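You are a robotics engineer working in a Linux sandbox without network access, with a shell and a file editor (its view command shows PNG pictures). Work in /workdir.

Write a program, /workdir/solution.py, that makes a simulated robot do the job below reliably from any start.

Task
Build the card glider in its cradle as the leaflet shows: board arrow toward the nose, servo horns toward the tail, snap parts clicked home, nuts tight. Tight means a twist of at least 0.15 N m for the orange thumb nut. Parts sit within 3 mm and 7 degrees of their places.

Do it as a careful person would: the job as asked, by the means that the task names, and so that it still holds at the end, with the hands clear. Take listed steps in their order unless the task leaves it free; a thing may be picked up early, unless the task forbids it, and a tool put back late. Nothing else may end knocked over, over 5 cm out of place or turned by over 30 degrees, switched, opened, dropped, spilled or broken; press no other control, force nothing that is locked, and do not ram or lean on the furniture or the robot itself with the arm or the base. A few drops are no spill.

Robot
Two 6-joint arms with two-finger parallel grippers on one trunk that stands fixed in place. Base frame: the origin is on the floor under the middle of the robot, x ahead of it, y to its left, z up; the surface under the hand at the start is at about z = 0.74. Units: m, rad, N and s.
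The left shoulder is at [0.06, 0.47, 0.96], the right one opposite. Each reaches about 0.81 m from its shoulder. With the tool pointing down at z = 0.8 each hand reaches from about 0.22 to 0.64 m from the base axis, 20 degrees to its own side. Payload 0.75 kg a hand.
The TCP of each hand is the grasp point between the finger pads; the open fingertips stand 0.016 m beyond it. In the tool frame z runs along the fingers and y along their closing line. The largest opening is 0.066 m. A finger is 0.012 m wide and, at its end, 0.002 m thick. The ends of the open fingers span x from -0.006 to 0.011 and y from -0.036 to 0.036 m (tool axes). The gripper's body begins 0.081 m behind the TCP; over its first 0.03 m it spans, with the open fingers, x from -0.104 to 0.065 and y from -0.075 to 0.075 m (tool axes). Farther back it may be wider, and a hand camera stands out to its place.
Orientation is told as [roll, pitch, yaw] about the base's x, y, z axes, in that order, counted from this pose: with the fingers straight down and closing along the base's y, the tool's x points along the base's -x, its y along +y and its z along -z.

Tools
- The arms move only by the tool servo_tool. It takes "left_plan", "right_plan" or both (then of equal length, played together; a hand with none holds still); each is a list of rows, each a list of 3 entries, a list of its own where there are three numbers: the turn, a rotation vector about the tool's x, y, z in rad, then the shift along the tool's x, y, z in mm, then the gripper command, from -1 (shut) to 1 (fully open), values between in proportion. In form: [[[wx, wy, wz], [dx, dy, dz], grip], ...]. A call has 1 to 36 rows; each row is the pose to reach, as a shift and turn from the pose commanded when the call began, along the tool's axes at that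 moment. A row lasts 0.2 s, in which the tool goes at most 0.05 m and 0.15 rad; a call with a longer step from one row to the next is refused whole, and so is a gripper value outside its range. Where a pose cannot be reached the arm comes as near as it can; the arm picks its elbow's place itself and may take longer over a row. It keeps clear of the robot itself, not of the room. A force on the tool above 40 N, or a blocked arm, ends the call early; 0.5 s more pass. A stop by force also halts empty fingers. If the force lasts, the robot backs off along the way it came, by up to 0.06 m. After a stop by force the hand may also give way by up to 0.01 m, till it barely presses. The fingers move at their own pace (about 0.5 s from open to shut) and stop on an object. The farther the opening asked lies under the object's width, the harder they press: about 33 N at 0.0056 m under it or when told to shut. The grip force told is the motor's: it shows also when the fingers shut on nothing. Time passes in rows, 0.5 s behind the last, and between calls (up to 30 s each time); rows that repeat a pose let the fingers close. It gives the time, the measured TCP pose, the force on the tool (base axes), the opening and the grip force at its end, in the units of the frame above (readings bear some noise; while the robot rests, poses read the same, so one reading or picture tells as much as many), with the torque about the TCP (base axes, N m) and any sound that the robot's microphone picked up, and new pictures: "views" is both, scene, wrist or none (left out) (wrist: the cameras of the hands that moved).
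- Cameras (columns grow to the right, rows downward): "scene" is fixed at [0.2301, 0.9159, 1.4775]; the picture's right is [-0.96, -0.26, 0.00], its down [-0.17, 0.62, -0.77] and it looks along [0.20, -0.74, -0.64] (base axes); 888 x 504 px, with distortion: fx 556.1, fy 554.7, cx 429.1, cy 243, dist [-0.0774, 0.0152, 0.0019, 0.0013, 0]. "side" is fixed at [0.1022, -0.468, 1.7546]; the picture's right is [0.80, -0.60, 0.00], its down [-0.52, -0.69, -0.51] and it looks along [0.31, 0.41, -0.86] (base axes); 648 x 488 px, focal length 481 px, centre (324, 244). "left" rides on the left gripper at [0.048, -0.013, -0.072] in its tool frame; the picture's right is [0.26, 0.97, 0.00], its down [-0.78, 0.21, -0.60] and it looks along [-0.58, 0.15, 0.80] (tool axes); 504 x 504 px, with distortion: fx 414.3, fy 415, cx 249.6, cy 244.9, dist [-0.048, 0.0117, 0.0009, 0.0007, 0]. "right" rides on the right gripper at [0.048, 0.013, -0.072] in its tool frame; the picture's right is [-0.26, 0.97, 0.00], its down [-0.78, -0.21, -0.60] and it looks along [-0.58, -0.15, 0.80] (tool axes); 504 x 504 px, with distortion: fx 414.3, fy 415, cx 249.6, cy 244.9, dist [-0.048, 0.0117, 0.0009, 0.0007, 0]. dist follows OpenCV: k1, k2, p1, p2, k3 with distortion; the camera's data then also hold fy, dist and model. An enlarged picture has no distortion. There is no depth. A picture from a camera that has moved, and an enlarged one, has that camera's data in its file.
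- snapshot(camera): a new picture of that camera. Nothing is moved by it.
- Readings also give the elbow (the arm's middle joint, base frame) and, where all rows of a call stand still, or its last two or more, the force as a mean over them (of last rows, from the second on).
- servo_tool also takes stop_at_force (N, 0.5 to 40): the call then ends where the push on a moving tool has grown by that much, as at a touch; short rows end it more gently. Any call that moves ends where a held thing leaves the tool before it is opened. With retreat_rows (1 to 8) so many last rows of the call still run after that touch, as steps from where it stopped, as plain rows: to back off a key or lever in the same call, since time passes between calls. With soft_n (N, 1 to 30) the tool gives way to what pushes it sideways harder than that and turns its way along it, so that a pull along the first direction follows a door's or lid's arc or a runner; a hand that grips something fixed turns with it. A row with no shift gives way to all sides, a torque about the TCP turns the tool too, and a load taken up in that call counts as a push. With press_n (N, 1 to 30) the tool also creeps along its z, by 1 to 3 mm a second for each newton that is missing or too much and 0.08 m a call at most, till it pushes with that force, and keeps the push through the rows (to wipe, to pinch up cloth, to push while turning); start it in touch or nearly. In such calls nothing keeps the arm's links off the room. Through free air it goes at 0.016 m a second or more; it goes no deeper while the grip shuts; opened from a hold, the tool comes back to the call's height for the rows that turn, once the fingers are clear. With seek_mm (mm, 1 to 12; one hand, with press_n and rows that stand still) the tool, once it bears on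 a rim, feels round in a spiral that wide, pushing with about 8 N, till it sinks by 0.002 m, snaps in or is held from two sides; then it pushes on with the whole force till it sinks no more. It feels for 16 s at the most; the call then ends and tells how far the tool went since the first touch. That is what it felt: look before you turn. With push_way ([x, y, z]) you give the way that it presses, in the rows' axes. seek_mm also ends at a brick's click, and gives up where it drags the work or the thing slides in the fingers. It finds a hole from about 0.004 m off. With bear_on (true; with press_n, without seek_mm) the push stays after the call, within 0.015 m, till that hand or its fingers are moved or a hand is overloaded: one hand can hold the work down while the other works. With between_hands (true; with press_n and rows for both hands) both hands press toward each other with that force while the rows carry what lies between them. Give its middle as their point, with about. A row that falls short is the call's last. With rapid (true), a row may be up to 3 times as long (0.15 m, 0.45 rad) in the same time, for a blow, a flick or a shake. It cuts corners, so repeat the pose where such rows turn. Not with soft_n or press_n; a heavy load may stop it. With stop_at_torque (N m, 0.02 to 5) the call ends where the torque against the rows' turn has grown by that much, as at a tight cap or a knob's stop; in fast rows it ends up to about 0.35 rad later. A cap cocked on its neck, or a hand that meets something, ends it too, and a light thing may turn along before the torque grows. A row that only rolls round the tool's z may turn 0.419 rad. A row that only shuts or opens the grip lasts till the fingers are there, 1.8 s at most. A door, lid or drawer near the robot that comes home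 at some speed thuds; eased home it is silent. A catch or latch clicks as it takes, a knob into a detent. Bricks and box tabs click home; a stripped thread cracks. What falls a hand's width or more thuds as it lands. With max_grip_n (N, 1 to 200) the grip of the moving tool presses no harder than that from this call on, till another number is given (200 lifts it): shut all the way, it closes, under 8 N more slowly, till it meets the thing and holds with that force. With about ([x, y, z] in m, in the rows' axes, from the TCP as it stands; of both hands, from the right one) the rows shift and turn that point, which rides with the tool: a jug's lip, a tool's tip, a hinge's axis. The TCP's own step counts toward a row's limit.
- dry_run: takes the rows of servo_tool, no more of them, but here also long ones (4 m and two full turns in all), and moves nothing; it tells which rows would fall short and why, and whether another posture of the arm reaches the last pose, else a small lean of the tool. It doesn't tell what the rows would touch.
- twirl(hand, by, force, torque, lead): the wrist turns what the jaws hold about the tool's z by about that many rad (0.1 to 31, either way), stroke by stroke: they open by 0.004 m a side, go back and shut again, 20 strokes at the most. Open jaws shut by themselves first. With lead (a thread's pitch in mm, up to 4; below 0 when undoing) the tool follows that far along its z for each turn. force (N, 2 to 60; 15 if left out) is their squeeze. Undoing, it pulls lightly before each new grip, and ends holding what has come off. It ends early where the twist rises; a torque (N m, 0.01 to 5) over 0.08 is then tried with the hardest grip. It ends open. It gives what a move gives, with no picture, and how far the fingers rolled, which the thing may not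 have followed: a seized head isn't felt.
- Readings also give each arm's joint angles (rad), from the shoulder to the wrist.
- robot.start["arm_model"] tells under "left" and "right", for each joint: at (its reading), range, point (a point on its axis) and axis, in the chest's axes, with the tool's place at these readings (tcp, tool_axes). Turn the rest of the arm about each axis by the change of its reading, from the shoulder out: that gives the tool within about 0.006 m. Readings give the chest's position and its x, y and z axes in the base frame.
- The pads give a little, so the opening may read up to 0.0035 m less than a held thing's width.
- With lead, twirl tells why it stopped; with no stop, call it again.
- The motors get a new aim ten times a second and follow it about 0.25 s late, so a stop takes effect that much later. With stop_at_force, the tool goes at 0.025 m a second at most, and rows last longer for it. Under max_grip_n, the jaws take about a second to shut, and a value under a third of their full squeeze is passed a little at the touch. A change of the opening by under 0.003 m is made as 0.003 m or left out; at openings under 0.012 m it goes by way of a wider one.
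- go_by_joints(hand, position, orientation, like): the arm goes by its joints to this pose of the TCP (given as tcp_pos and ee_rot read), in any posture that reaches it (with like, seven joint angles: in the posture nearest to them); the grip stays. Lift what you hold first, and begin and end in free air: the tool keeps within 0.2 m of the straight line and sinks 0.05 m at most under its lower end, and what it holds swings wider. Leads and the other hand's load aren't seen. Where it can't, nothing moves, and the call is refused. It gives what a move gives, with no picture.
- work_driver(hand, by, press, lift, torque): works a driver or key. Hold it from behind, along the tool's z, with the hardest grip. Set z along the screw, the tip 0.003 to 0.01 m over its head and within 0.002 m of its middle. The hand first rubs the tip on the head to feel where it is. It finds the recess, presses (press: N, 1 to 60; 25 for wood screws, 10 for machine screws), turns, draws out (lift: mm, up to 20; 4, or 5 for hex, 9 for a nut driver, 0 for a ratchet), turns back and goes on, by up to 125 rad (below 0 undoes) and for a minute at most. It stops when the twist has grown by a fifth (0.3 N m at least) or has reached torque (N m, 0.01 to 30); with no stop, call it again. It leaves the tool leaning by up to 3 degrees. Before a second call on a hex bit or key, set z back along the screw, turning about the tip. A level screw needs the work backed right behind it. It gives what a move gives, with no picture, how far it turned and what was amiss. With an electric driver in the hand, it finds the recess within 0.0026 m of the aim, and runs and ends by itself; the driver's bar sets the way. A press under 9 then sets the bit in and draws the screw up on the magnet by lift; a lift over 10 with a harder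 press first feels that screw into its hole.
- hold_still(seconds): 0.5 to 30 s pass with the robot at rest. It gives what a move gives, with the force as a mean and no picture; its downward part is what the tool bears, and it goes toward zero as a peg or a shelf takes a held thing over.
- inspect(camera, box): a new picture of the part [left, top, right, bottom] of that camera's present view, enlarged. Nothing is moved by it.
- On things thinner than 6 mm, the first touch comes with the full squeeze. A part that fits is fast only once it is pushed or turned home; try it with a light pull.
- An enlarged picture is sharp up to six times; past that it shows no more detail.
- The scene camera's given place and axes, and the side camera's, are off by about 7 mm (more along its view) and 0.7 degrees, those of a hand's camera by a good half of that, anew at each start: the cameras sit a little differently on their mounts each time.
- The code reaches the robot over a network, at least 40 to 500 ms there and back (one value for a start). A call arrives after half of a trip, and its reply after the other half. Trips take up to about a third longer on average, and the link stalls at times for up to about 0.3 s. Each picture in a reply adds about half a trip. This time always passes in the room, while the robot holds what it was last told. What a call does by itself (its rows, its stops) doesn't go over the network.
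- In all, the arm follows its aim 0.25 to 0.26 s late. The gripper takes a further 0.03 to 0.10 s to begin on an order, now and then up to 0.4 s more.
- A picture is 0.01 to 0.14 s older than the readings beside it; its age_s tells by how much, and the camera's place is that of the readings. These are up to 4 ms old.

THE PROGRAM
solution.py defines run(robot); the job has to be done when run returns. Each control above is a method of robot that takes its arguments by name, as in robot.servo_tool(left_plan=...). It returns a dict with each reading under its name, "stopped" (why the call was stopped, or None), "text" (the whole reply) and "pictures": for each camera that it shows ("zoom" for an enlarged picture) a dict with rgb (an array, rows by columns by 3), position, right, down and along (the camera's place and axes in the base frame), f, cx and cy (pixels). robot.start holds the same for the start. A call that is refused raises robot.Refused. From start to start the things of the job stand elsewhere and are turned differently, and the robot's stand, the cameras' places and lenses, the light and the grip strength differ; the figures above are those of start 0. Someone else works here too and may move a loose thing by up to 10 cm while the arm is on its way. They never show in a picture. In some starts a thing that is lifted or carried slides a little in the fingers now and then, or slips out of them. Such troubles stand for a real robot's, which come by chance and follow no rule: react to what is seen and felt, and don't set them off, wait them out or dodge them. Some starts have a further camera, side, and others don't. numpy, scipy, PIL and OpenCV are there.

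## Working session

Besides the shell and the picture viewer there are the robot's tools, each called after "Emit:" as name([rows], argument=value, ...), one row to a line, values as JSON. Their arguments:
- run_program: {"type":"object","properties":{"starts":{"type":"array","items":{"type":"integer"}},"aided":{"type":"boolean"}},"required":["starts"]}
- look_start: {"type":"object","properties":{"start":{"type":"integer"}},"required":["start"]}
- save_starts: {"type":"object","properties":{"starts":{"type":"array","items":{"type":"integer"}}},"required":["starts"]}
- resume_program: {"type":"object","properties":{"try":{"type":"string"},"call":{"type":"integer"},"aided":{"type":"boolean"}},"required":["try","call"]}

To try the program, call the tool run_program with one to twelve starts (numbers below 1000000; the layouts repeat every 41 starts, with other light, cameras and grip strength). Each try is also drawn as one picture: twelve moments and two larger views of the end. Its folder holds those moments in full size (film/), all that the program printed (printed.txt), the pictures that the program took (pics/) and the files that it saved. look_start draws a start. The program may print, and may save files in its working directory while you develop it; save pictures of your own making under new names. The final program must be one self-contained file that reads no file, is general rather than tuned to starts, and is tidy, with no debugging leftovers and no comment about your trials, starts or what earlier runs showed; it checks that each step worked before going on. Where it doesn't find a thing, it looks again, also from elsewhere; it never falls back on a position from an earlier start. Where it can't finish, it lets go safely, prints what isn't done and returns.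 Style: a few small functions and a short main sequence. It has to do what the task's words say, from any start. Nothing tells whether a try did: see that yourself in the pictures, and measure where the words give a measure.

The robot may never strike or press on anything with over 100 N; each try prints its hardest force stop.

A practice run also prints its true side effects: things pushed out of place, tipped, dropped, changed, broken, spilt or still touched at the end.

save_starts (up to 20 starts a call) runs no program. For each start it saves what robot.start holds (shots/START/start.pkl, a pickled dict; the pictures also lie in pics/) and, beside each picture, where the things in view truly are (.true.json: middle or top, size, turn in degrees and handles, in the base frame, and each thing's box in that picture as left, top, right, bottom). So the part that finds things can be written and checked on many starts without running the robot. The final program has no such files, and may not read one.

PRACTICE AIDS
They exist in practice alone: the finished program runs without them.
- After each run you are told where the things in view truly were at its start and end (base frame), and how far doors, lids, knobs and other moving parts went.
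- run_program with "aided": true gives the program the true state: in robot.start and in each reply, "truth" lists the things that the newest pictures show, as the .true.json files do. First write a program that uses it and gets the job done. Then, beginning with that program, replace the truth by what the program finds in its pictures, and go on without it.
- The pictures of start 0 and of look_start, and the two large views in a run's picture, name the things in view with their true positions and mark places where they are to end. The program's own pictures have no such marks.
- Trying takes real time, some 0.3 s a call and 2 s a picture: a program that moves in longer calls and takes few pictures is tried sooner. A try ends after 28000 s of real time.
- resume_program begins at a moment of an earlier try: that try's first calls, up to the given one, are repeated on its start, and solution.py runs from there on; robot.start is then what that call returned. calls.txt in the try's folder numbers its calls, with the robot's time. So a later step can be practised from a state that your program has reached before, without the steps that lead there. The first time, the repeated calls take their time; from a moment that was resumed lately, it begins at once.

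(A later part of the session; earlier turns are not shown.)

Emit:
run_program(starts=[468924,422846,401234,515047,794886,818347,395818,760892,598940,979806,262784,445163])

```text
start 468924: the program ran to its end; ended at 3066 s after 1536 calls; force stops 0; side effects: none; picture: runs/033_start468924/film.png
truly, at the start (base frame, m): glider battery middle [0.695, -0.307, 0.751], turned 47.0 degrees; glider receiver middle [0.622, 0.026, 0.75], turned -25.0 degrees; card tailplane middle [0.375, 0.331, 0.745], turned -16.0 degrees; glider servo middle [0.353, 0.159, 0.757], turned 53.0 degrees; glider servo middle [0.31, 0.189, 0.757], turned -84.0 degrees; glider servo middle [0.283, 0.078, 0.757], turned -11.0 degrees; glider servo middle [0.261, 0.325, 0.757], turned -92.0 degrees; left card wing middle [0.457, -0.188, 0.745], turned -104.0 degrees; right card wing middle [0.308, -0.118, 0.745], turned -173.0 degrees; glider control board middle [0.638, 0.171, 0.745], turned 178.0 degrees; glider tail boom middle [0.455, 0.494, 0.762], turned -91.0 degrees; card tail fin middle [0.538, 0.309, 0.75], turned -75.0 degrees; glider nose middle [0.606, -0.059, 0.752], turned 136.0 degrees; clear glider hatch middle [0.591, 0.53, 0.751], turned -66.0 degrees; orange thumb nut middle [0.472, -0.359, 0.749], turned -111.0 degrees; orange thumb nut middle [0.352, -0.011, 0.749], turned 152.0 degrees
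truly, at the end (base frame, m): glider battery middle [0.459, 0.012, 0.776], turned 90.0 degrees; glider receiver middle [0.46, 0.114, 0.775], turned 90.0 degrees; card tailplane middle [0.461, 0.294, 0.797], turned -91.0 degrees; glider servo middle [0.517, 0.106, 0.791], turned -90.0 degrees; glider servo middle [0.46, 0.198, 0.791], turned -91.0 degrees; glider servo middle [0.403, 0.106, 0.791], turned -90.0 degrees; glider servo middle [0.461, 0.242, 0.791], turned -90.0 degrees; left card wing middle [0.572, 0.045, 0.789], turned -91.0 degrees; right card wing middle [0.347, 0.046, 0.789], turned -90.0 degrees; glider control board middle [0.46, 0.064, 0.779], turned -89.0 degrees; glider tail boom middle [0.461, 0.23, 0.792], turned -90.0 degrees; card tail fin middle [0.461, 0.292, 0.838], turned -90.0 degrees; glider nose middle [0.459, -0.056, 0.782], turned -90.0 degrees; clear glider hatch middle [0.46, 0.06, 0.8], turned -90.0 degrees; orange thumb nut middle [0.518, 0.027, 0.803], turned 43.0 degrees; orange thumb nut middle [0.402, 0.027, 0.803], turned -85.0 degrees
The glider is built.

start 422846: the program ran to its end; ended at 3491 s after 1562 calls; force stops 0; side effects: none; picture: runs/033_start422846/film.png
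truly, at the start (base frame, m): glider battery middle [0.594, -0.029, 0.751], turned 30.0 degrees; glider receiver middle [0.241, 0.164, 0.75], turned -59.0 degrees; card tailplane middle [0.48, 0.483, 0.745], turned -103.0 degrees; glider servo middle [0.57, 0.159, 0.757], turned -147.0 degrees; glider servo middle [0.303, 0.101, 0.757], turned 34.0 degrees; glider servo middle [0.482, 0.19, 0.757], turned 110.0 degrees; glider servo middle [0.25, 0.04, 0.757], turned -45.0 degrees; left card wing middle [0.518, -0.329, 0.745], turned 8.0 degrees; right card wing middle [0.337, -0.227, 0.745], turned -100.0 degrees; glider control board middle [0.54, 0.051, 0.745], turned 92.0 degrees; glider tail boom middle [0.284, 0.324, 0.754], turned 90.0 degrees; card tail fin middle [0.473, 0.285, 0.75], turned 17.0 degrees; glider nose middle [0.693, -0.228, 0.752], turned -49.0 degrees; clear glider hatch middle [0.648, 0.413, 0.751], turned -106.0 degrees; orange thumb nut middle [0.334, -0.351, 0.749], turned -19.0 degrees; orange thumb nut middle [0.299, -0.051, 0.749], turned 16.0 degrees
truly, at the end (base frame, m): glider battery middle [0.411, -0.038, 0.776], turned 90.0 degrees; glider receiver middle [0.41, 0.064, 0.775], turned -90.0 degrees; card tailplane middle [0.409, 0.244, 0.797], turned -91.0 degrees; glider servo middle [0.41, 0.192, 0.791], turned -90.0 degrees; glider servo middle [0.467, 0.056, 0.791], turned -90.0 degrees; glider servo middle [0.353, 0.056, 0.791], turned -90.0 degrees; glider servo middle [0.41, 0.148, 0.791], turned -90.0 degrees; left card wing middle [0.523, -0.004, 0.789], turned -90.0 degrees; right card wing middle [0.297, -0.004, 0.789], turned -90.0 degrees; glider control board middle [0.41, 0.014, 0.779], turned -89.0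 degrees; glider tail boom middle [0.41, 0.181, 0.792], turned -90.0 degrees; card tail fin middle [0.41, 0.242, 0.838], turned -90.0 degrees; glider nose middle [0.41, -0.105, 0.782], turned -90.0 degrees; clear glider hatch middle [0.41, 0.01, 0.8], turned -90.0 degrees; orange thumb nut middle [0.468, -0.023, 0.803], turned 139.0 degrees; orange thumb nut middle [0.352, -0.023, 0.803], turned 28.0 degrees
Trying again, since the fingers missed the nut.
Trying again, since the fingers missed the nut.
Trying again, since the hatch does not go into its seat.
The glider is built.

start 401234: the program ran to its end; ended at 3763 s after 1724 calls; force stops 0; side effects: none; picture: runs/033_start401234/film.png
truly, at the start (base frame, m): glider battery middle [0.668, -0.259, 0.751], turned 14.0 degrees; glider receiver middle [0.6, -0.022, 0.75], turned -28.0 degrees; card tailplane middle [0.408, 0.389, 0.745], turned -9.0 degrees; glider servo middle [0.288, 0.307, 0.757], turned -90.0 degrees; glider servo middle [0.579, 0.306, 0.757], turned 89.0 degrees; glider servo middle [0.339, 0.587, 0.757], turned 137.0 degrees; glider servo middle [0.33, 0.374, 0.757], turned -32.0 degrees; left card wing middle [0.51, -0.151, 0.745], turned -111.0 degrees; right card wing middle [0.334, -0.208, 0.745], turned 12.0 degrees; glider control board middle [0.559, 0.136, 0.745], turned 111.0 degrees; glider tail boom middle [0.724, 0.463, 0.754], turned -125.0 degrees; card tail fin middle [0.309, 0.14, 0.746], turned -90.0 degrees; glider nose middle [0.527, -0.29, 0.752], turned -145.0 degrees; clear glider hatch middle [0.527, 0.478, 0.751], turned 103.0 degrees; orange thumb nut middle [0.352, -0.368, 0.749], turned 55.0 degrees; orange thumb nut middle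 [0.458, -0.363, 0.749], turned -148.0 degrees
truly, at the end (base frame, m): glider battery middle [0.459, 0.012, 0.776], turned -90.0 degrees; glider receiver middle [0.46, 0.113, 0.775], turned -90.0 degrees; card tailplane middle [0.459, 0.293, 0.797], turned -89.0 degrees; glider servo middle [0.459, 0.198, 0.791], turned -90.0 degrees; glider servo middle [0.403, 0.106, 0.791], turned -90.0 degrees; glider servo middle [0.517, 0.106, 0.791], turned -90.0 degrees; glider servo middle [0.459, 0.241, 0.791], turned -90.0 degrees; left card wing middle [0.572, 0.045, 0.789], turned -91.0 degrees; right card wing middle [0.347, 0.045, 0.789], turned -89.0 degrees; glider control board middle [0.46, 0.063, 0.779], turned -90.0 degrees; glider tail boom middle [0.46, 0.23, 0.792], turned -90.0 degrees; card tail fin middle [0.459, 0.291, 0.838], turned -89.0 degrees; glider nose middle [0.46, -0.056, 0.782], turned -90.0 degrees; clear glider hatch middle [0.46, 0.059, 0.8], turned -90.0 degrees; orange thumb nut middle [0.402, 0.027, 0.803], turned -26.0 degrees; orange thumb nut middle [0.518, 0.026, 0.803], turned 123.0 degrees
Trying again, since the right arm does not reach so far.
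Trying again, since the fingers missed the nut.
The glider is built.

start 515047: the program ran to its end; ended at 2876 s after 1488 calls; force stops 0; side effects: none; picture: runs/033_start515047/film.png
truly, at the start (base frame, m): glider battery middle [0.37, -0.38, 0.751], turned 178.0 degrees; glider receiver middle [0.228, -0.014, 0.75], turned -156.0 degrees; card tailplane middle [0.304, 0.482, 0.745], turned 104.0 degrees; glider servo middle [0.423, 0.289, 0.757], turned -124.0 degrees; glider servo middle [0.53, 0.039, 0.757], turned 148.0 degrees; glider servo middle [0.245, 0.376, 0.757], turned 105.0 degrees; glider servo middle [0.256, 0.297, 0.757], turned -47.0 degrees; left card wing middle [0.549, -0.192, 0.745], turned 47.0 degrees; right card wing middle [0.272, -0.12, 0.745], turned -110.0 degrees; glider control board middle [0.622, -0.055, 0.745], turned 95.0 degrees; glider tail boom middle [0.441, 0.414, 0.762], turned -93.0 degrees; card tail fin middle [0.352, 0.299, 0.746], turned 3.0 degrees; glider nose middle [0.474, -0.423, 0.752], turned -86.0 degrees; clear glider hatch middle [0.601, 0.384, 0.751], turned -141.0 degrees; orange thumb nut middle [0.28, -0.318, 0.749], turned 36.0 degrees; orange thumb nut middle [0.341, -0.228, 0.749], turned 161.0 degrees
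truly, at the end (base frame, m): glider battery middle [0.41, -0.038, 0.776], turned -90.0 degrees; glider receiver middle [0.411, 0.063, 0.775], turned -90.0 degrees; card tailplane middle [0.412, 0.243, 0.797], turned -90.0 degrees; glider servo middle [0.468, 0.055, 0.791], turned -91.0 degrees; glider servo middle [0.411, 0.191, 0.791], turned -90.0 degrees; glider servo middle [0.411, 0.147, 0.791], turned -90.0 degrees; glider servo middle [0.354, 0.056, 0.791], turned -90.0 degrees; left card wing middle [0.523, -0.006, 0.789], turned -91.0 degrees; right card wing middle [0.297, -0.004, 0.789], turned -90.0 degrees; glider control board middle [0.41, 0.014, 0.779], turned -92.0 degrees; glider tail boom middle [0.411, 0.18, 0.792], turned -90.0 degrees; card tail fin middle [0.411, 0.242, 0.838], turned -91.0 degrees; glider nose middle [0.409, -0.106, 0.782], turned -90.0 degrees; clear glider hatch middle [0.41, 0.01, 0.8], turned 90.0 degrees; orange thumb nut middle [0.468, -0.024, 0.803], turned -77.0 degrees; orange thumb nut middle [0.352, -0.023, 0.803], turned 86.0 degrees
Trying again, since the fingers missed the nut.
The glider is built.

start 794886: the program ran to its end; ended at 2729 s after 1197 calls; force stops 0; side effects: none; picture: runs/033_start794886/film.png
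truly, at the start (base frame, m): glider battery middle [0.292, -0.359, 0.751], turned -78.0 degrees; glider receiver middle [0.523, 0.171, 0.75], turned 32.0 degrees; card tailplane middle [0.289, 0.538, 0.745], turned 28.0 degrees; glider servo middle [0.348, 0.274, 0.757], turned -88.0 degrees; glider servo middle [0.253, 0.414, 0.757], turned -93.0 degrees; glider servo middle [0.293, 0.283, 0.757], turned 86.0 degrees; glider servo middle [0.243, 0.268, 0.757], turned 54.0 degrees; left card wing middle [0.556, -0.009, 0.745], turned 0.0 degrees; right card wing middle [0.315, -0.039, 0.745], turned 82.0 degrees; glider control board middle [0.589, 0.369, 0.745], turned -116.0 degrees; glider tail boom middle [0.48, 0.492, 0.762], turned -106.0 degrees; card tail fin middle [0.507, 0.281, 0.746], turned 45.0 degrees; glider nose middle [0.553, -0.265, 0.752], turned -26.0 degrees; clear glider hatch middle [0.601, 0.593, 0.751], turned 83.0 degrees; orange thumb nut middle [0.377, -0.186, 0.749], turned 18.0 degrees; orange thumb nut middle [0.388, -0.264, 0.749], turned -126.0 degrees
truly, at the end (base frame, m): glider battery middle [0.411, 0.062, 0.776], turned -90.0 degrees; glider receiver middle [0.41, 0.164, 0.775], turned 90.0 degrees; card tailplane middle [0.41, 0.344, 0.797], turned -90.0 degrees; glider servo middle [0.468, 0.156, 0.791], turned -90.0 degrees; glider servo middle [0.41, 0.292, 0.791], turned -90.0 degrees; glider servo middle [0.354, 0.155, 0.791], turned -90.0 degrees; glider servo middle [0.41, 0.248, 0.791], turned -90.0 degrees; left card wing middle [0.524, 0.095, 0.789], turned -90.0 degrees; right card wing middle [0.298, 0.095, 0.789], turned -90.0 degrees; glider control board middle [0.41, 0.114, 0.779], turned -90.0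 degrees; glider tail boom middle [0.411, 0.28, 0.792], turned -90.0 degrees; card tail fin middle [0.411, 0.342, 0.838], turned -90.0 degrees; glider nose middle [0.41, -0.006, 0.782], turned -90.0 degrees; clear glider hatch middle [0.41, 0.11, 0.8], turned 90.0 degrees; orange thumb nut middle [0.352, 0.077, 0.803], turned -84.0 degrees; orange thumb nut middle [0.468, 0.077, 0.803], turned 174.0 degrees
The glider is built.

start 818347: the program ran to its end; ended at 2515 s after 1111 calls; force stops 0; side effects: none; picture: runs/033_start818347/film.png
truly, at the start (base frame, m): glider battery middle [0.412, -0.104, 0.751], turned 177.0 degrees; glider receiver middle [0.271, 0.029, 0.75], turned -4.0 degrees; card tailplane middle [0.314, 0.465, 0.745], turned 7.0 degrees; glider servo middle [0.246, 0.357, 0.757], turned -153.0 degrees; glider servo middle [0.233, 0.549, 0.757], turned -14.0 degrees; glider servo middle [0.297, 0.342, 0.757], turned 82.0 degrees; glider servo middle [0.247, 0.222, 0.757], turned -75.0 degrees; left card wing middle [0.546, -0.038, 0.745], turned 68.0 degrees; right card wing middle [0.3, -0.115, 0.745], turned 172.0 degrees; glider control board middle [0.61, 0.369, 0.745], turned -34.0 degrees; glider tail boom middle [0.42, 0.486, 0.754], turned -98.0 degrees; card tail fin middle [0.224, 0.447, 0.746], turned -170.0 degrees; glider nose middle [0.647, -0.194, 0.752], turned -153.0 degrees; clear glider hatch middle [0.596, 0.505, 0.751], turned -39.0 degrees; orange thumb nut middle [0.41, -0.206, 0.749], turned -176.0 degrees; orange thumb nut middle [0.504, -0.136, 0.749], turned -84.0 degrees
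truly, at the end (base frame, m): glider battery middle [0.41, 0.062, 0.776], turned -90.0 degrees; glider receiver middle [0.411, 0.164, 0.775], turned 90.0 degrees; card tailplane middle [0.411, 0.344, 0.797], turned -91.0 degrees; glider servo middle [0.41, 0.248, 0.791], turned -90.0 degrees; glider servo middle [0.411, 0.292, 0.791], turned -90.0 degrees; glider servo middle [0.353, 0.156, 0.791], turned -90.0 degrees; glider servo middle [0.467, 0.156, 0.791], turned -90.0 degrees; left card wing middle [0.523, 0.095, 0.789], turned -90.0 degrees; right card wing middle [0.297, 0.096, 0.789], turned -89.0 degrees; glider control board middle [0.41, 0.114, 0.779], turned -90.0 degrees; glider tail boom middle [0.411, 0.28, 0.792], turned -90.0 degrees; card tail fin middle [0.411, 0.342, 0.838], turned -90.0 degrees; glider nose middle [0.41, -0.006, 0.782], turned -91.0 degrees; clear glider hatch middle [0.41, 0.11, 0.8], turned 90.0 degrees; orange thumb nut middle [0.468, 0.077, 0.803], turned -160.0 degrees; orange thumb nut middle [0.352, 0.077, 0.803], turned -19.0 degrees
Trying again, since the receiver is not where it was.
The glider is built.

start 395818: the program ran to its end; ended at 2801 s after 1349 calls; force stops 0; side effects: none; picture: runs/033_start395818/film.png
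truly, at the start (base frame, m): glider battery middle [0.324, -0.44, 0.751], turned -160.0 degrees; glider receiver middle [0.515, -0.287, 0.75], turned 6.0 degrees; card tailplane middle [0.334, 0.452, 0.745], turned 31.0 degrees; glider servo middle [0.305, 0.136, 0.757], turned 155.0 degrees; glider servo middle [0.287, 0.025, 0.757], turned 0.0 degrees; glider servo middle [0.617, 0.108, 0.757], turned 116.0 degrees; glider servo middle [0.403, 0.231, 0.757], turned -116.0 degrees; left card wing middle [0.589, -0.15, 0.745], turned 17.0 degrees; right card wing middle [0.351, -0.208, 0.745], turned 100.0 degrees; glider control board middle [0.604, 0.193, 0.745], turned 73.0 degrees; glider tail boom middle [0.472, 0.395, 0.754], turned -85.0 degrees; card tail fin middle [0.285, 0.213, 0.746], turned 84.0 degrees; glider nose middle [0.594, -0.359, 0.752], turned 38.0 degrees; clear glider hatch middle [0.637, 0.402, 0.751], turned 123.0 degrees; orange thumb nut middle [0.306, -0.097, 0.749], turned 113.0 degrees; orange thumb nut middle [0.341, -0.351, 0.749], turned -76.0 degrees
truly, at the end (base frame, m): glider battery middle [0.459, -0.088, 0.776], turned 89.0 degrees; glider receiver middle [0.46, 0.014, 0.775], turned 90.0 degrees; card tailplane middle [0.461, 0.194, 0.797], turned -90.0 degrees; glider servo middle [0.461, 0.098, 0.791], turned -90.0 degrees; glider servo middle [0.403, 0.006, 0.791], turned -90.0 degrees; glider servo middle [0.461, 0.142, 0.791], turned -90.0 degrees; glider servo middle [0.517, 0.005, 0.791], turned -90.0 degrees; left card wing middle [0.573, -0.056, 0.789], turned -91.0 degrees; right card wing middle [0.347, -0.053, 0.789], turned -91.0 degrees; glider control board middle [0.46, -0.036, 0.779], turned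 -91.0 degrees; glider tail boom middle [0.461, 0.13, 0.792], turned -90.0 degrees; card tail fin middle [0.461, 0.192, 0.838], turned -90.0 degrees; glider nose middle [0.459, -0.156, 0.782], turned -91.0 degrees; clear glider hatch middle [0.46, -0.04, 0.8], turned 89.0 degrees; orange thumb nut middle [0.402, -0.073, 0.803], turned -6.0 degrees; orange thumb nut middle [0.518, -0.074, 0.803], turned 98.0 degrees
Trying again, since the receiver is not down in its seat.
Trying again, since the nut is not where it was.
The glider is built.

start 760892: the program ran to its end; ended at 3366 s after 1596 calls; force stops 0; side effects: none; picture: runs/033_start760892/film.png
truly, at the start (base frame, m): glider battery middle [0.542, -0.376, 0.751], turned 14.0 degrees; glider receiver middle [0.377, 0.004, 0.75], turned 64.0 degrees; card tailplane middle [0.318, 0.498, 0.745], turned -170.0 degrees; glider servo middle [0.312, 0.324, 0.757], turned 91.0 degrees; glider servo middle [0.314, 0.215, 0.757], turned 169.0 degrees; glider servo middle [0.59, 0.15, 0.757], turned -44.0 degrees; glider servo middle [0.323, 0.266, 0.757], turned -116.0 degrees; left card wing middle [0.565, -0.076, 0.745], turned -77.0 degrees; right card wing middle [0.356, -0.366, 0.745], turned 111.0 degrees; glider control board middle [0.32, 0.132, 0.745], turned 25.0 degrees; glider tail boom middle [0.685, 0.443, 0.754], turned 109.0 degrees; card tail fin middle [0.503, 0.441, 0.746], turned 178.0 degrees; glider nose middle [0.595, -0.275, 0.752], turned 107.0 degrees; clear glider hatch middle [0.506, 0.59, 0.751], turned -132.0 degrees; orange thumb nut middle [0.383, -0.09, 0.749], turned -73.0 degrees; orange thumb nut middle [0.392, -0.147, 0.749], turned -19.0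 degrees
truly, at the end (base frame, m): glider battery middle [0.459, 0.012, 0.776], turned -90.0 degrees; glider receiver middle [0.46, 0.114, 0.775], turned -90.0 degrees; card tailplane middle [0.459, 0.294, 0.797], turned -90.0 degrees; glider servo middle [0.517, 0.106, 0.791], turned -90.0 degrees; glider servo middle [0.402, 0.106, 0.791], turned -90.0 degrees; glider servo middle [0.459, 0.242, 0.791], turned -90.0 degrees; glider servo middle [0.46, 0.198, 0.791], turned -89.0 degrees; left card wing middle [0.572, 0.045, 0.789], turned -90.0 degrees; right card wing middle [0.347, 0.046, 0.789], turned -90.0 degrees; glider control board middle [0.46, 0.063, 0.779], turned -90.0 degrees; glider tail boom middle [0.459, 0.23, 0.792], turned -90.0 degrees; card tail fin middle [0.459, 0.291, 0.838], turned -90.0 degrees; glider nose middle [0.46, -0.056, 0.782], turned -90.0 degrees; clear glider hatch middle [0.46, 0.059, 0.8], turned -90.0 degrees; orange thumb nut middle [0.518, 0.026, 0.803], turned -136.0 degrees; orange thumb nut middle [0.402, 0.027, 0.803], turned -158.0 degrees
Trying again, since the left arm was stopped on its way.
The glider is built.

start 598940: the program ran to its end; ended at 2834 s after 1224 calls; force stops 0; side effects: none; picture: runs/033_start598940/film.png
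truly, at the start (base frame, m): glider battery middle [0.451, -0.354, 0.751], turned 75.0 degrees; glider receiver middle [0.571, 0.016, 0.75], turned -89.0 degrees; card tailplane middle [0.47, 0.406, 0.745], turned -131.0 degrees; glider servo middle [0.327, 0.317, 0.757], turned 121.0 degrees; glider servo middle [0.482, 0.279, 0.757], turned 17.0 degrees; glider servo middle [0.313, 0.041, 0.757], turned -66.0 degrees; glider servo middle [0.349, -0.11, 0.757], turned -13.0 degrees; left card wing middle [0.715, -0.321, 0.745], turned -4.0 degrees; right card wing middle [0.326, -0.223, 0.745], turned 167.0 degrees; glider control board middle [0.556, 0.162, 0.745], turned -125.0 degrees; glider tail boom middle [0.641, 0.116, 0.754], turned -87.0 degrees; card tail fin middle [0.309, 0.135, 0.746], turned -53.0 degrees; glider nose middle [0.626, -0.174, 0.752], turned -100.0 degrees; clear glider hatch middle [0.664, 0.317, 0.751], turned -9.0 degrees; orange thumb nut middle [0.334, -0.357, 0.749], turned 101.0 degrees; orange thumb nut middle [0.565, -0.465, 0.749], turned 127.0 degrees
truly, at the end (base frame, m): glider battery middle [0.46, -0.087, 0.776], turned -90.0 degrees; glider receiver middle [0.46, 0.015, 0.775], turned 90.0 degrees; card tailplane middle [0.462, 0.194, 0.797], turned -90.0 degrees; glider servo middle [0.461, 0.098, 0.791], turned -91.0 degrees; glider servo middle [0.403, 0.006, 0.791], turned -90.0 degrees; glider servo middle [0.517, 0.006, 0.791], turned -90.0 degrees; glider servo middle [0.462, 0.142, 0.791], turned -91.0 degrees; left card wing middle [0.573, -0.054, 0.789], turned -90.0 degrees; right card wing middle [0.347, -0.053, 0.789], turned -91.0 degrees; glider control board middle [0.46, -0.036, 0.779], turned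 -90.0 degrees; glider tail boom middle [0.461, 0.131, 0.792], turned -91.0 degrees; card tail fin middle [0.462, 0.192, 0.838], turned -90.0 degrees; glider nose middle [0.46, -0.155, 0.782], turned -90.0 degrees; clear glider hatch middle [0.46, -0.04, 0.8], turned -90.0 degrees; orange thumb nut middle [0.518, -0.073, 0.803], turned -88.0 degrees; orange thumb nut middle [0.402, -0.073, 0.803], turned -69.0 degrees
The glider is built.

start 979806: the program ran to its end; ended at 3433 s after 1653 calls; force stops 0; side effects: none; picture: runs/033_start979806/film.png
truly, at the start (base frame, m): glider battery middle [0.69, -0.244, 0.751], turned 78.0 degrees; glider receiver middle [0.327, 0.269, 0.75], turned -82.0 degrees; card tailplane middle [0.403, 0.416, 0.745], turned 171.0 degrees; glider servo middle [0.548, 0.266, 0.757], turned 21.0 degrees; glider servo middle [0.277, 0.336, 0.757], turned 138.0 degrees; glider servo middle [0.555, 0.326, 0.757], turned -10.0 degrees; glider servo middle [0.489, 0.34, 0.757], turned 153.0 degrees; left card wing middle [0.559, -0.146, 0.745], turned -171.0 degrees; right card wing middle [0.316, -0.176, 0.745], turned 169.0 degrees; glider control board middle [0.608, 0.109, 0.745], turned 126.0 degrees; glider tail boom middle [0.525, 0.543, 0.754], turned -81.0 degrees; card tail fin middle [0.304, 0.482, 0.746], turned 78.0 degrees; glider nose middle [0.573, -0.302, 0.752], turned -29.0 degrees; clear glider hatch middle [0.654, 0.374, 0.751], turned 89.0 degrees; orange thumb nut middle [0.311, -0.32, 0.749], turned -139.0 degrees; orange thumb nut middle [0.285, 0.077, 0.749], turned -51.0 degrees
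truly, at the end (base frame, m): glider battery middle [0.459, 0.012, 0.776], turned 90.0 degrees; glider receiver middle [0.46, 0.114, 0.775], turned 90.0 degrees; card tailplane middle [0.46, 0.294, 0.797], turned -90.0 degrees; glider servo middle [0.517, 0.106, 0.791], turned -90.0 degrees; glider servo middle [0.46, 0.198, 0.791], turned -90.0 degrees; glider servo middle [0.403, 0.106, 0.791], turned -90.0 degrees; glider servo middle [0.46, 0.242, 0.791], turned -90.0 degrees; left card wing middle [0.573, 0.046, 0.789], turned -90.0 degrees; right card wing middle [0.347, 0.046, 0.789], turned -90.0 degrees; glider control board middle [0.46, 0.064, 0.779], turned -90.0 degrees; glider tail boom middle [0.46, 0.23, 0.792], turned -90.0 degrees; card tail fin middle [0.46, 0.292, 0.838], turned -90.0 degrees; glider nose middle [0.459, -0.056, 0.782], turned -90.0 degrees; clear glider hatch middle [0.46, 0.06, 0.8], turned 90.0 degrees; orange thumb nut middle [0.402, 0.027, 0.803], turned 98.0 degrees; orange thumb nut middle [0.518, 0.026, 0.803], turned 103.0 degrees
Trying again, since the fingers missed the nut.
Trying again, since the hatch does not go into its seat.
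Trying again, since the nose is not where it was.
The glider is built.

start 262784: the program ran to its end; ended at 3072 s after 1502 calls; force stops 0; side effects: none; picture: runs/033_start262784/film.png
truly, at the start (base frame, m): glider battery middle [0.357, -0.405, 0.751], turned 51.0 degrees; glider receiver middle [0.621, -0.095, 0.75], turned 77.0 degrees; card tailplane middle [0.439, 0.528, 0.745], turned 8.0 degrees; glider servo middle [0.369, 0.052, 0.757], turned -90.0 degrees; glider servo middle [0.507, 0.367, 0.757], turned 91.0 degrees; glider servo middle [0.298, -0.008, 0.757], turned 97.0 degrees; glider servo middle [0.388, 0.225, 0.757], turned -18.0 degrees; left card wing middle [0.615, -0.225, 0.745], turned -176.0 degrees; right card wing middle [0.391, -0.196, 0.745], turned -80.0 degrees; glider control board middle [0.409, 0.307, 0.745], turned -63.0 degrees; glider tail boom middle [0.688, 0.353, 0.754], turned 158.0 degrees; card tail fin middle [0.308, 0.35, 0.746], turned 81.0 degrees; glider nose middle [0.348, -0.323, 0.752], turned 4.0 degrees; clear glider hatch middle [0.625, 0.493, 0.751], turned 4.0 degrees; orange thumb nut middle [0.481, -0.414, 0.749], turned -118.0 degrees; orange thumb nut middle [0.689, -0.4, 0.749], turned -152.0 degrees
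truly, at the end (base frame, m): glider battery middle [0.459, -0.038, 0.776], turned -90.0 degrees; glider receiver middle [0.46, 0.064, 0.775], turned 90.0 degrees; card tailplane middle [0.46, 0.245, 0.797], turned -90.0 degrees; glider servo middle [0.46, 0.148, 0.791], turned -90.0 degrees; glider servo middle [0.516, 0.056, 0.791], turned -90.0 degrees; glider servo middle [0.46, 0.192, 0.791], turned -90.0 degrees; glider servo middle [0.402, 0.056, 0.791], turned -90.0 degrees; left card wing middle [0.572, -0.005, 0.789], turned -91.0 degrees; right card wing middle [0.346, -0.004, 0.789], turned -90.0 degrees; glider control board middle [0.46, 0.014, 0.779], turned -89.0 degrees; glider tail boom middle [0.46, 0.181, 0.792], turned -90.0 degrees; card tail fin middle [0.46, 0.242, 0.838], turned -90.0 degrees; glider nose middle [0.459, -0.105, 0.782], turned -90.0 degrees; clear glider hatch middle [0.46, 0.01, 0.8], turned -90.0 degrees; orange thumb nut middle [0.518, -0.023, 0.803], turned 154.0 degrees; orange thumb nut middle [0.402, -0.023, 0.803], turned -153.0 degrees
The glider is built.

start 445163: the program ran to its end; ended at 4354 s after 1939 calls; force stops 0; side effects: none; picture: runs/033_start445163/film.png
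truly, at the start (base frame, m): glider battery middle [0.569, -0.273, 0.751], turned -86.0 degrees; glider receiver middle [0.645, 0.116, 0.75], turned 77.0 degrees; card tailplane middle [0.372, 0.596, 0.745], turned 21.0 degrees; glider servo middle [0.297, 0.078, 0.757], turned 11.0 degrees; glider servo middle [0.337, 0.294, 0.757], turned 146.0 degrees; glider servo middle [0.391, 0.321, 0.757], turned -110.0 degrees; glider servo middle [0.379, 0.224, 0.757], turned -104.0 degrees; left card wing middle [0.552, -0.16, 0.745], turned 61.0 degrees; right card wing middle [0.355, -0.148, 0.745], turned 115.0 degrees; glider control board middle [0.57, 0.277, 0.745], turned -24.0 degrees; glider tail boom middle [0.262, 0.455, 0.754], turned -88.0 degrees; card tail fin middle [0.453, 0.442, 0.746], turned -139.0 degrees; glider nose middle [0.427, -0.328, 0.752], turned 142.0 degrees; clear glider hatch middle [0.595, 0.483, 0.751], turned 73.0 degrees; orange thumb nut middle [0.703, -0.222, 0.749], turned -90.0 degrees; orange thumb nut middle [0.312, -0.023, 0.749], turned 130.0 degrees
truly, at the end (base frame, m): glider battery middle [0.46, 0.013, 0.776], turned -90.0 degrees; glider receiver middle [0.459, 0.115, 0.775], turned 90.0 degrees; card tailplane middle [0.46, 0.294, 0.797], turned -89.0 degrees; glider servo middle [0.46, 0.243, 0.791], turned -90.0 degrees; glider servo middle [0.46, 0.199, 0.791], turned -90.0 degrees; glider servo middle [0.517, 0.107, 0.791], turned -90.0 degrees; glider servo middle [0.403, 0.107, 0.791], turned -90.0 degrees; left card wing middle [0.573, 0.048, 0.789], turned -89.0 degrees; right card wing middle [0.347, 0.047, 0.789], turned -90.0 degrees; glider control board middle [0.46, 0.064, 0.779], turned -90.0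 degrees; glider tail boom middle [0.46, 0.231, 0.792], turned -90.0 degrees; card tail fin middle [0.46, 0.292, 0.838], turned -90.0 degrees; glider nose middle [0.46, -0.055, 0.782], turned -90.0 degrees; clear glider hatch middle [0.46, 0.06, 0.8], turned -90.0 degrees; orange thumb nut middle [0.402, 0.027, 0.803], turned -145.0 degrees; orange thumb nut middle [0.518, 0.027, 0.803], turned 152.0 degrees
Trying again, since the receiver is not where it was.
Trying again, since the receiver is not where it was.
Trying again, since the servo is not where it was.
The glider is built.
```

```bash
cd /workdir; cmp solution.py tmp/final_v2.py && echo "solution.py = v2 final"; ls runs/033_start760892 runs/033_start760892/film; for d in runs/033_*; do echo "== $d"; grep -iE "stop|left the tool|thud|block|crack|fell|short" $d/calls.txt | grep -viE "stop_at" | cut -c1-260 | head -6; done; head -5 runs/033_start760892/calls.txt | cut -c1-300; grep -n "stopped on its way" -B14 -A3 solution.py | sed -n 1,60p
```

```text
solution.py = v2 final
runs/033_start760892:
calls.txt
film
film.png
pics
printed.txt
solution.py

runs/033_start760892/film:
00_0s.png
01_85s.png
02_158s.png
03_313s.png
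04_611s.png
05_856s.png
06_1176s.png
07_1452s.png
08_1982s.png
09_2708s.png
10_3001s.png
11_3366s.png
== runs/033_start262784
== runs/033_start395818
== runs/033_start401234
== runs/033_start422846
== runs/033_start445163
== runs/033_start468924
== runs/033_start515047
== runs/033_start598940
== runs/033_start760892
== runs/033_start794886
== runs/033_start818347
== runs/033_start979806
1 0.9 s go_by_joints
2 1.8 s go_by_joints
3 5.3 s servo_tool
4 7.8 s servo_tool
5 8.8 s servo_tool
730-
731-    def follow(self, path, pace=1.0):
732-        """Goes through the joint angles of `path`, aiming ahead of each joint that moves."""
733-        aims, last = [self.aim], self.joints
734-        for joints in path:
735-            moving, lead = abs(joints - last) > 0.0005, np.sign(joints - last) * FRICTION
736-            start = np.where(moving, idle_aim(last) + lead, aims[-1])
737-            if norm(joints - last) < 0.15 and norm(start - aims[-1]) > 0.002:
738-                aims += self.between(aims[-1], start, 1.0)
739-            aims += self.between(aims[-1], np.where(moving, idle_aim(joints) + lead, start), pace)
740-            last = joints
741-        for first in range(1, len(aims), 18):
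742-            self.play(aims[first:first + 18] + aims[-1:] * (first + 18 >= len(aims)))
743-            if self.halted:
744:                raise Trouble(f'the {self.side} arm was stopped on its way')
745-
746-    def between(self, start, end, pace):
747-        """Joint aims from start to end in steps that one row may take."""
```

View /workdir/runs/033_start468924/film.png

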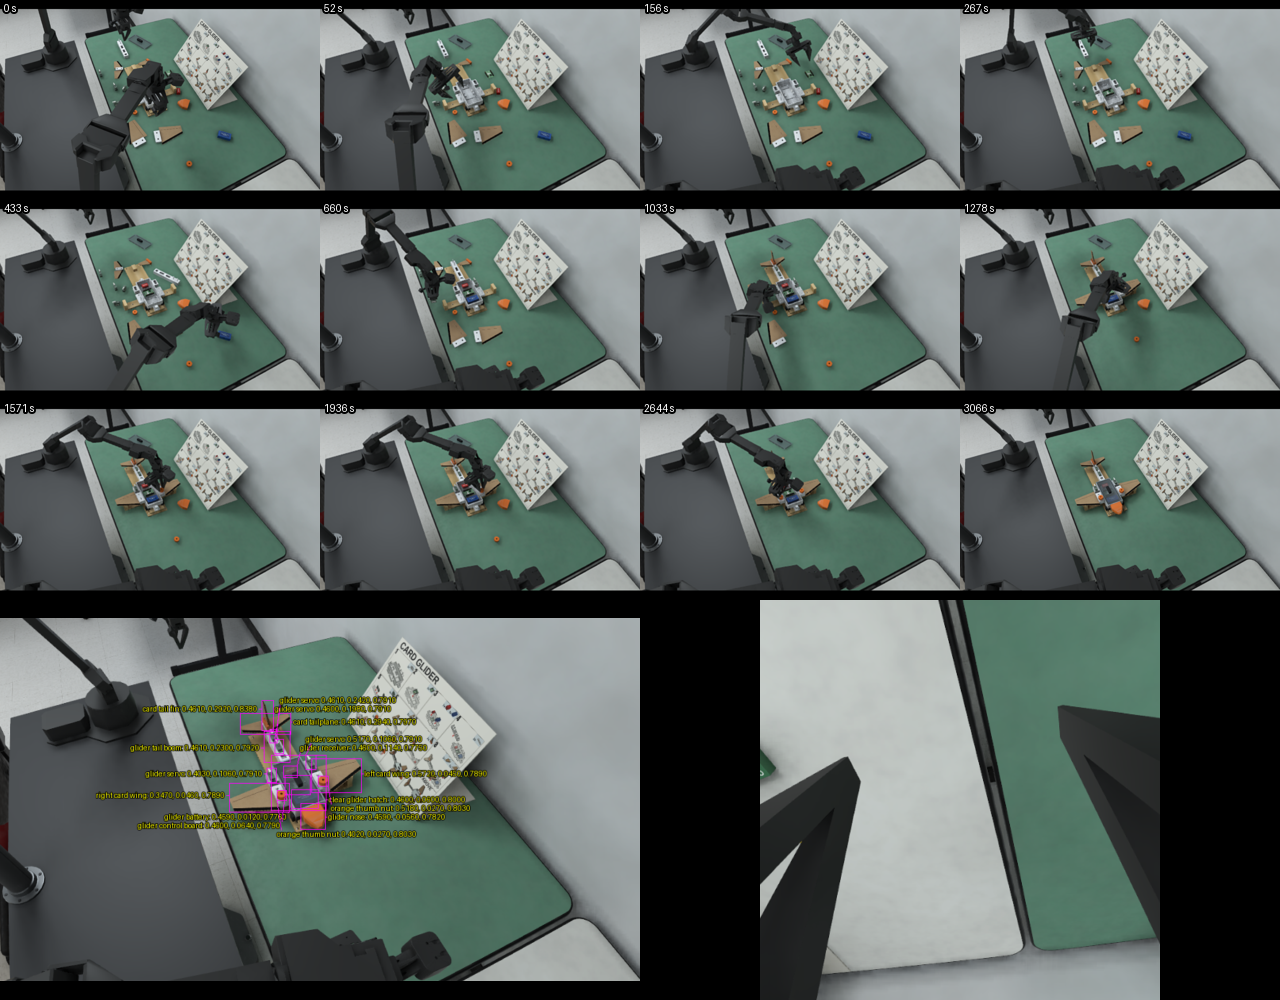

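```bash
cd /workdir && grep -n "halted" -B3 -A3 solution.py | sed -n 1,50p; ls runs/033_start760892/pics | grep png | head -300 | tr '\n' ' '; dev/m 4 480 $(for s in 468924 422846 401234 515047 794886 818347 395818 760892 598940 979806 262784 445163; do ls runs/033_start$s/film/11_*; done)
```

```text
674-        self.seat = inv(forward(self.shoulder, self.joints)) @ pose(1000 * np.array(camera['position']), axes)
675-        self.held, self.held_width, self.grasp, self.in_hand = None, 0.0, None, None
676-        self.grip, self.table_tint, self.tried = WIDEST, None, []
677:        self.parked, self.snapped, self.halted = False, False, False
678-        self.resync()
679-
680-    def read(self, reply):
--
719-        steps = [gap(start, forward(self.shoulder, aim)) for aim in aims]
720-        rows = [[step[3:].tolist(), step[:3].tolist(), float(2 * self.grip / WIDEST - 1)] for step in steps]
721-        reply = self.read(self.robot.servo_tool(**{self.side + '_plan': rows}, views=views, **options))
722:        self.aim, self.halted = aims[-1], bool(reply['stopped']) or 'as far as the arm can' in reply['text']
723-        self.snapped |= any(line.startswith('heard') and 'snap' in line for line in reply['text'].splitlines())
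724:        if self.halted:
725-            self.resync()
726-        if self.held and self.opening < self.held_width - 4:
727-            kind, self.held, self.held_width = self.held.kind, self.held if self.opening > 2 else None, self.opening
--
740-            last = joints
741-        for first in range(1, len(aims), 18):
742-            self.play(aims[first:first + 18] + aims[-1:] * (first + 18 >= len(aims)))
743:            if self.halted:
744-                raise Trouble(f'the {self.side} arm was stopped on its way')
745-
746-    def between(self, start, end, pace):
000_left.png 000_right.png 000_scene.png 000_side.png 006_left.png 009_left.png 012_left.png 014_left.png 017_left.png 021_left.png 027_right.png 030_right.png 033_right.png 037_right.png 041_right.png 044_right.png 047_right.png 049_right.png 052_right.png 055_right.png 059_left.png 062_left.png 064_left.png 067_left.png 070_left.png 072_left.png 075_left.png 077_left.png 081_left.png 087_left.png 090_left.png 093_left.png 109_left.png 114_right.png 118_left.png 121_left.png 1303_left.png 1306_right.png 1308_right.png 1311_right.png 1317_right.png 1320_right.png 1322_right.png 1332_right.png 1335_left.png 137_left.png 140_left.png 143_left.png 1547_left.png 155_left.png 1590_left.png 1592_left.png 1594_left.png 1597_left.png 159_right.png 1602_left.png 1605_left.png 1607_left.png 161_right.png 1623_left.png 1626_right.png 1628_right.png 1631_right.png 1644_right.png 1647_right.png 1649_right.png 164_right.png 1670_right.png 170_right.png 173_right.png 175_right.png 186_right.png 191_left.png 193_left.png 197_left.png 207_left.png 222_left.png 225_left.png 228_left.png 233_left.png 235_left.png 237_left.png 262_left.png 264_left.png 266_left.png 270_left.png 281_left.png 285_left.png 287_left.png 301_left.png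 304_left.png 306_left.png 309_left.png 315_left.png 317_left.png 320_left.png 333_left.png 335_left.png 338_left.png 341_left.png 346_left.png 348_left.png 350_left.png 365_left.png 367_left.png 369_left.png 372_left.png 378_left.png 380_left.png 382_left.png 398_left.png 401_left.png 403_left.png 406_left.png 415_left.png 417_left.png 419_left.png 436_left.png 438_left.png 441_left.png 444_left.png 461_left.png 475_left.png 477_left.png 480_left.png 490_left.png 493_left.png 495_left.png 508_left.png 511_right.png 514_right.png 517_right.png 528_right.png 541_right.png 544_right.png 547_right.png 558_right.png 576_left.png 578_left.png 581_left.png 586_left.png 589_left.png 591_left.png 607_left.png 611_right.png 613_right.png 616_right.png 621_right.png 624_right.png 626_right.png 640_right.png 642_right.png 646_left.png 649_left.png 656_left.png 661_left.png 663_left.png 674_left.png 677_left.png 
```

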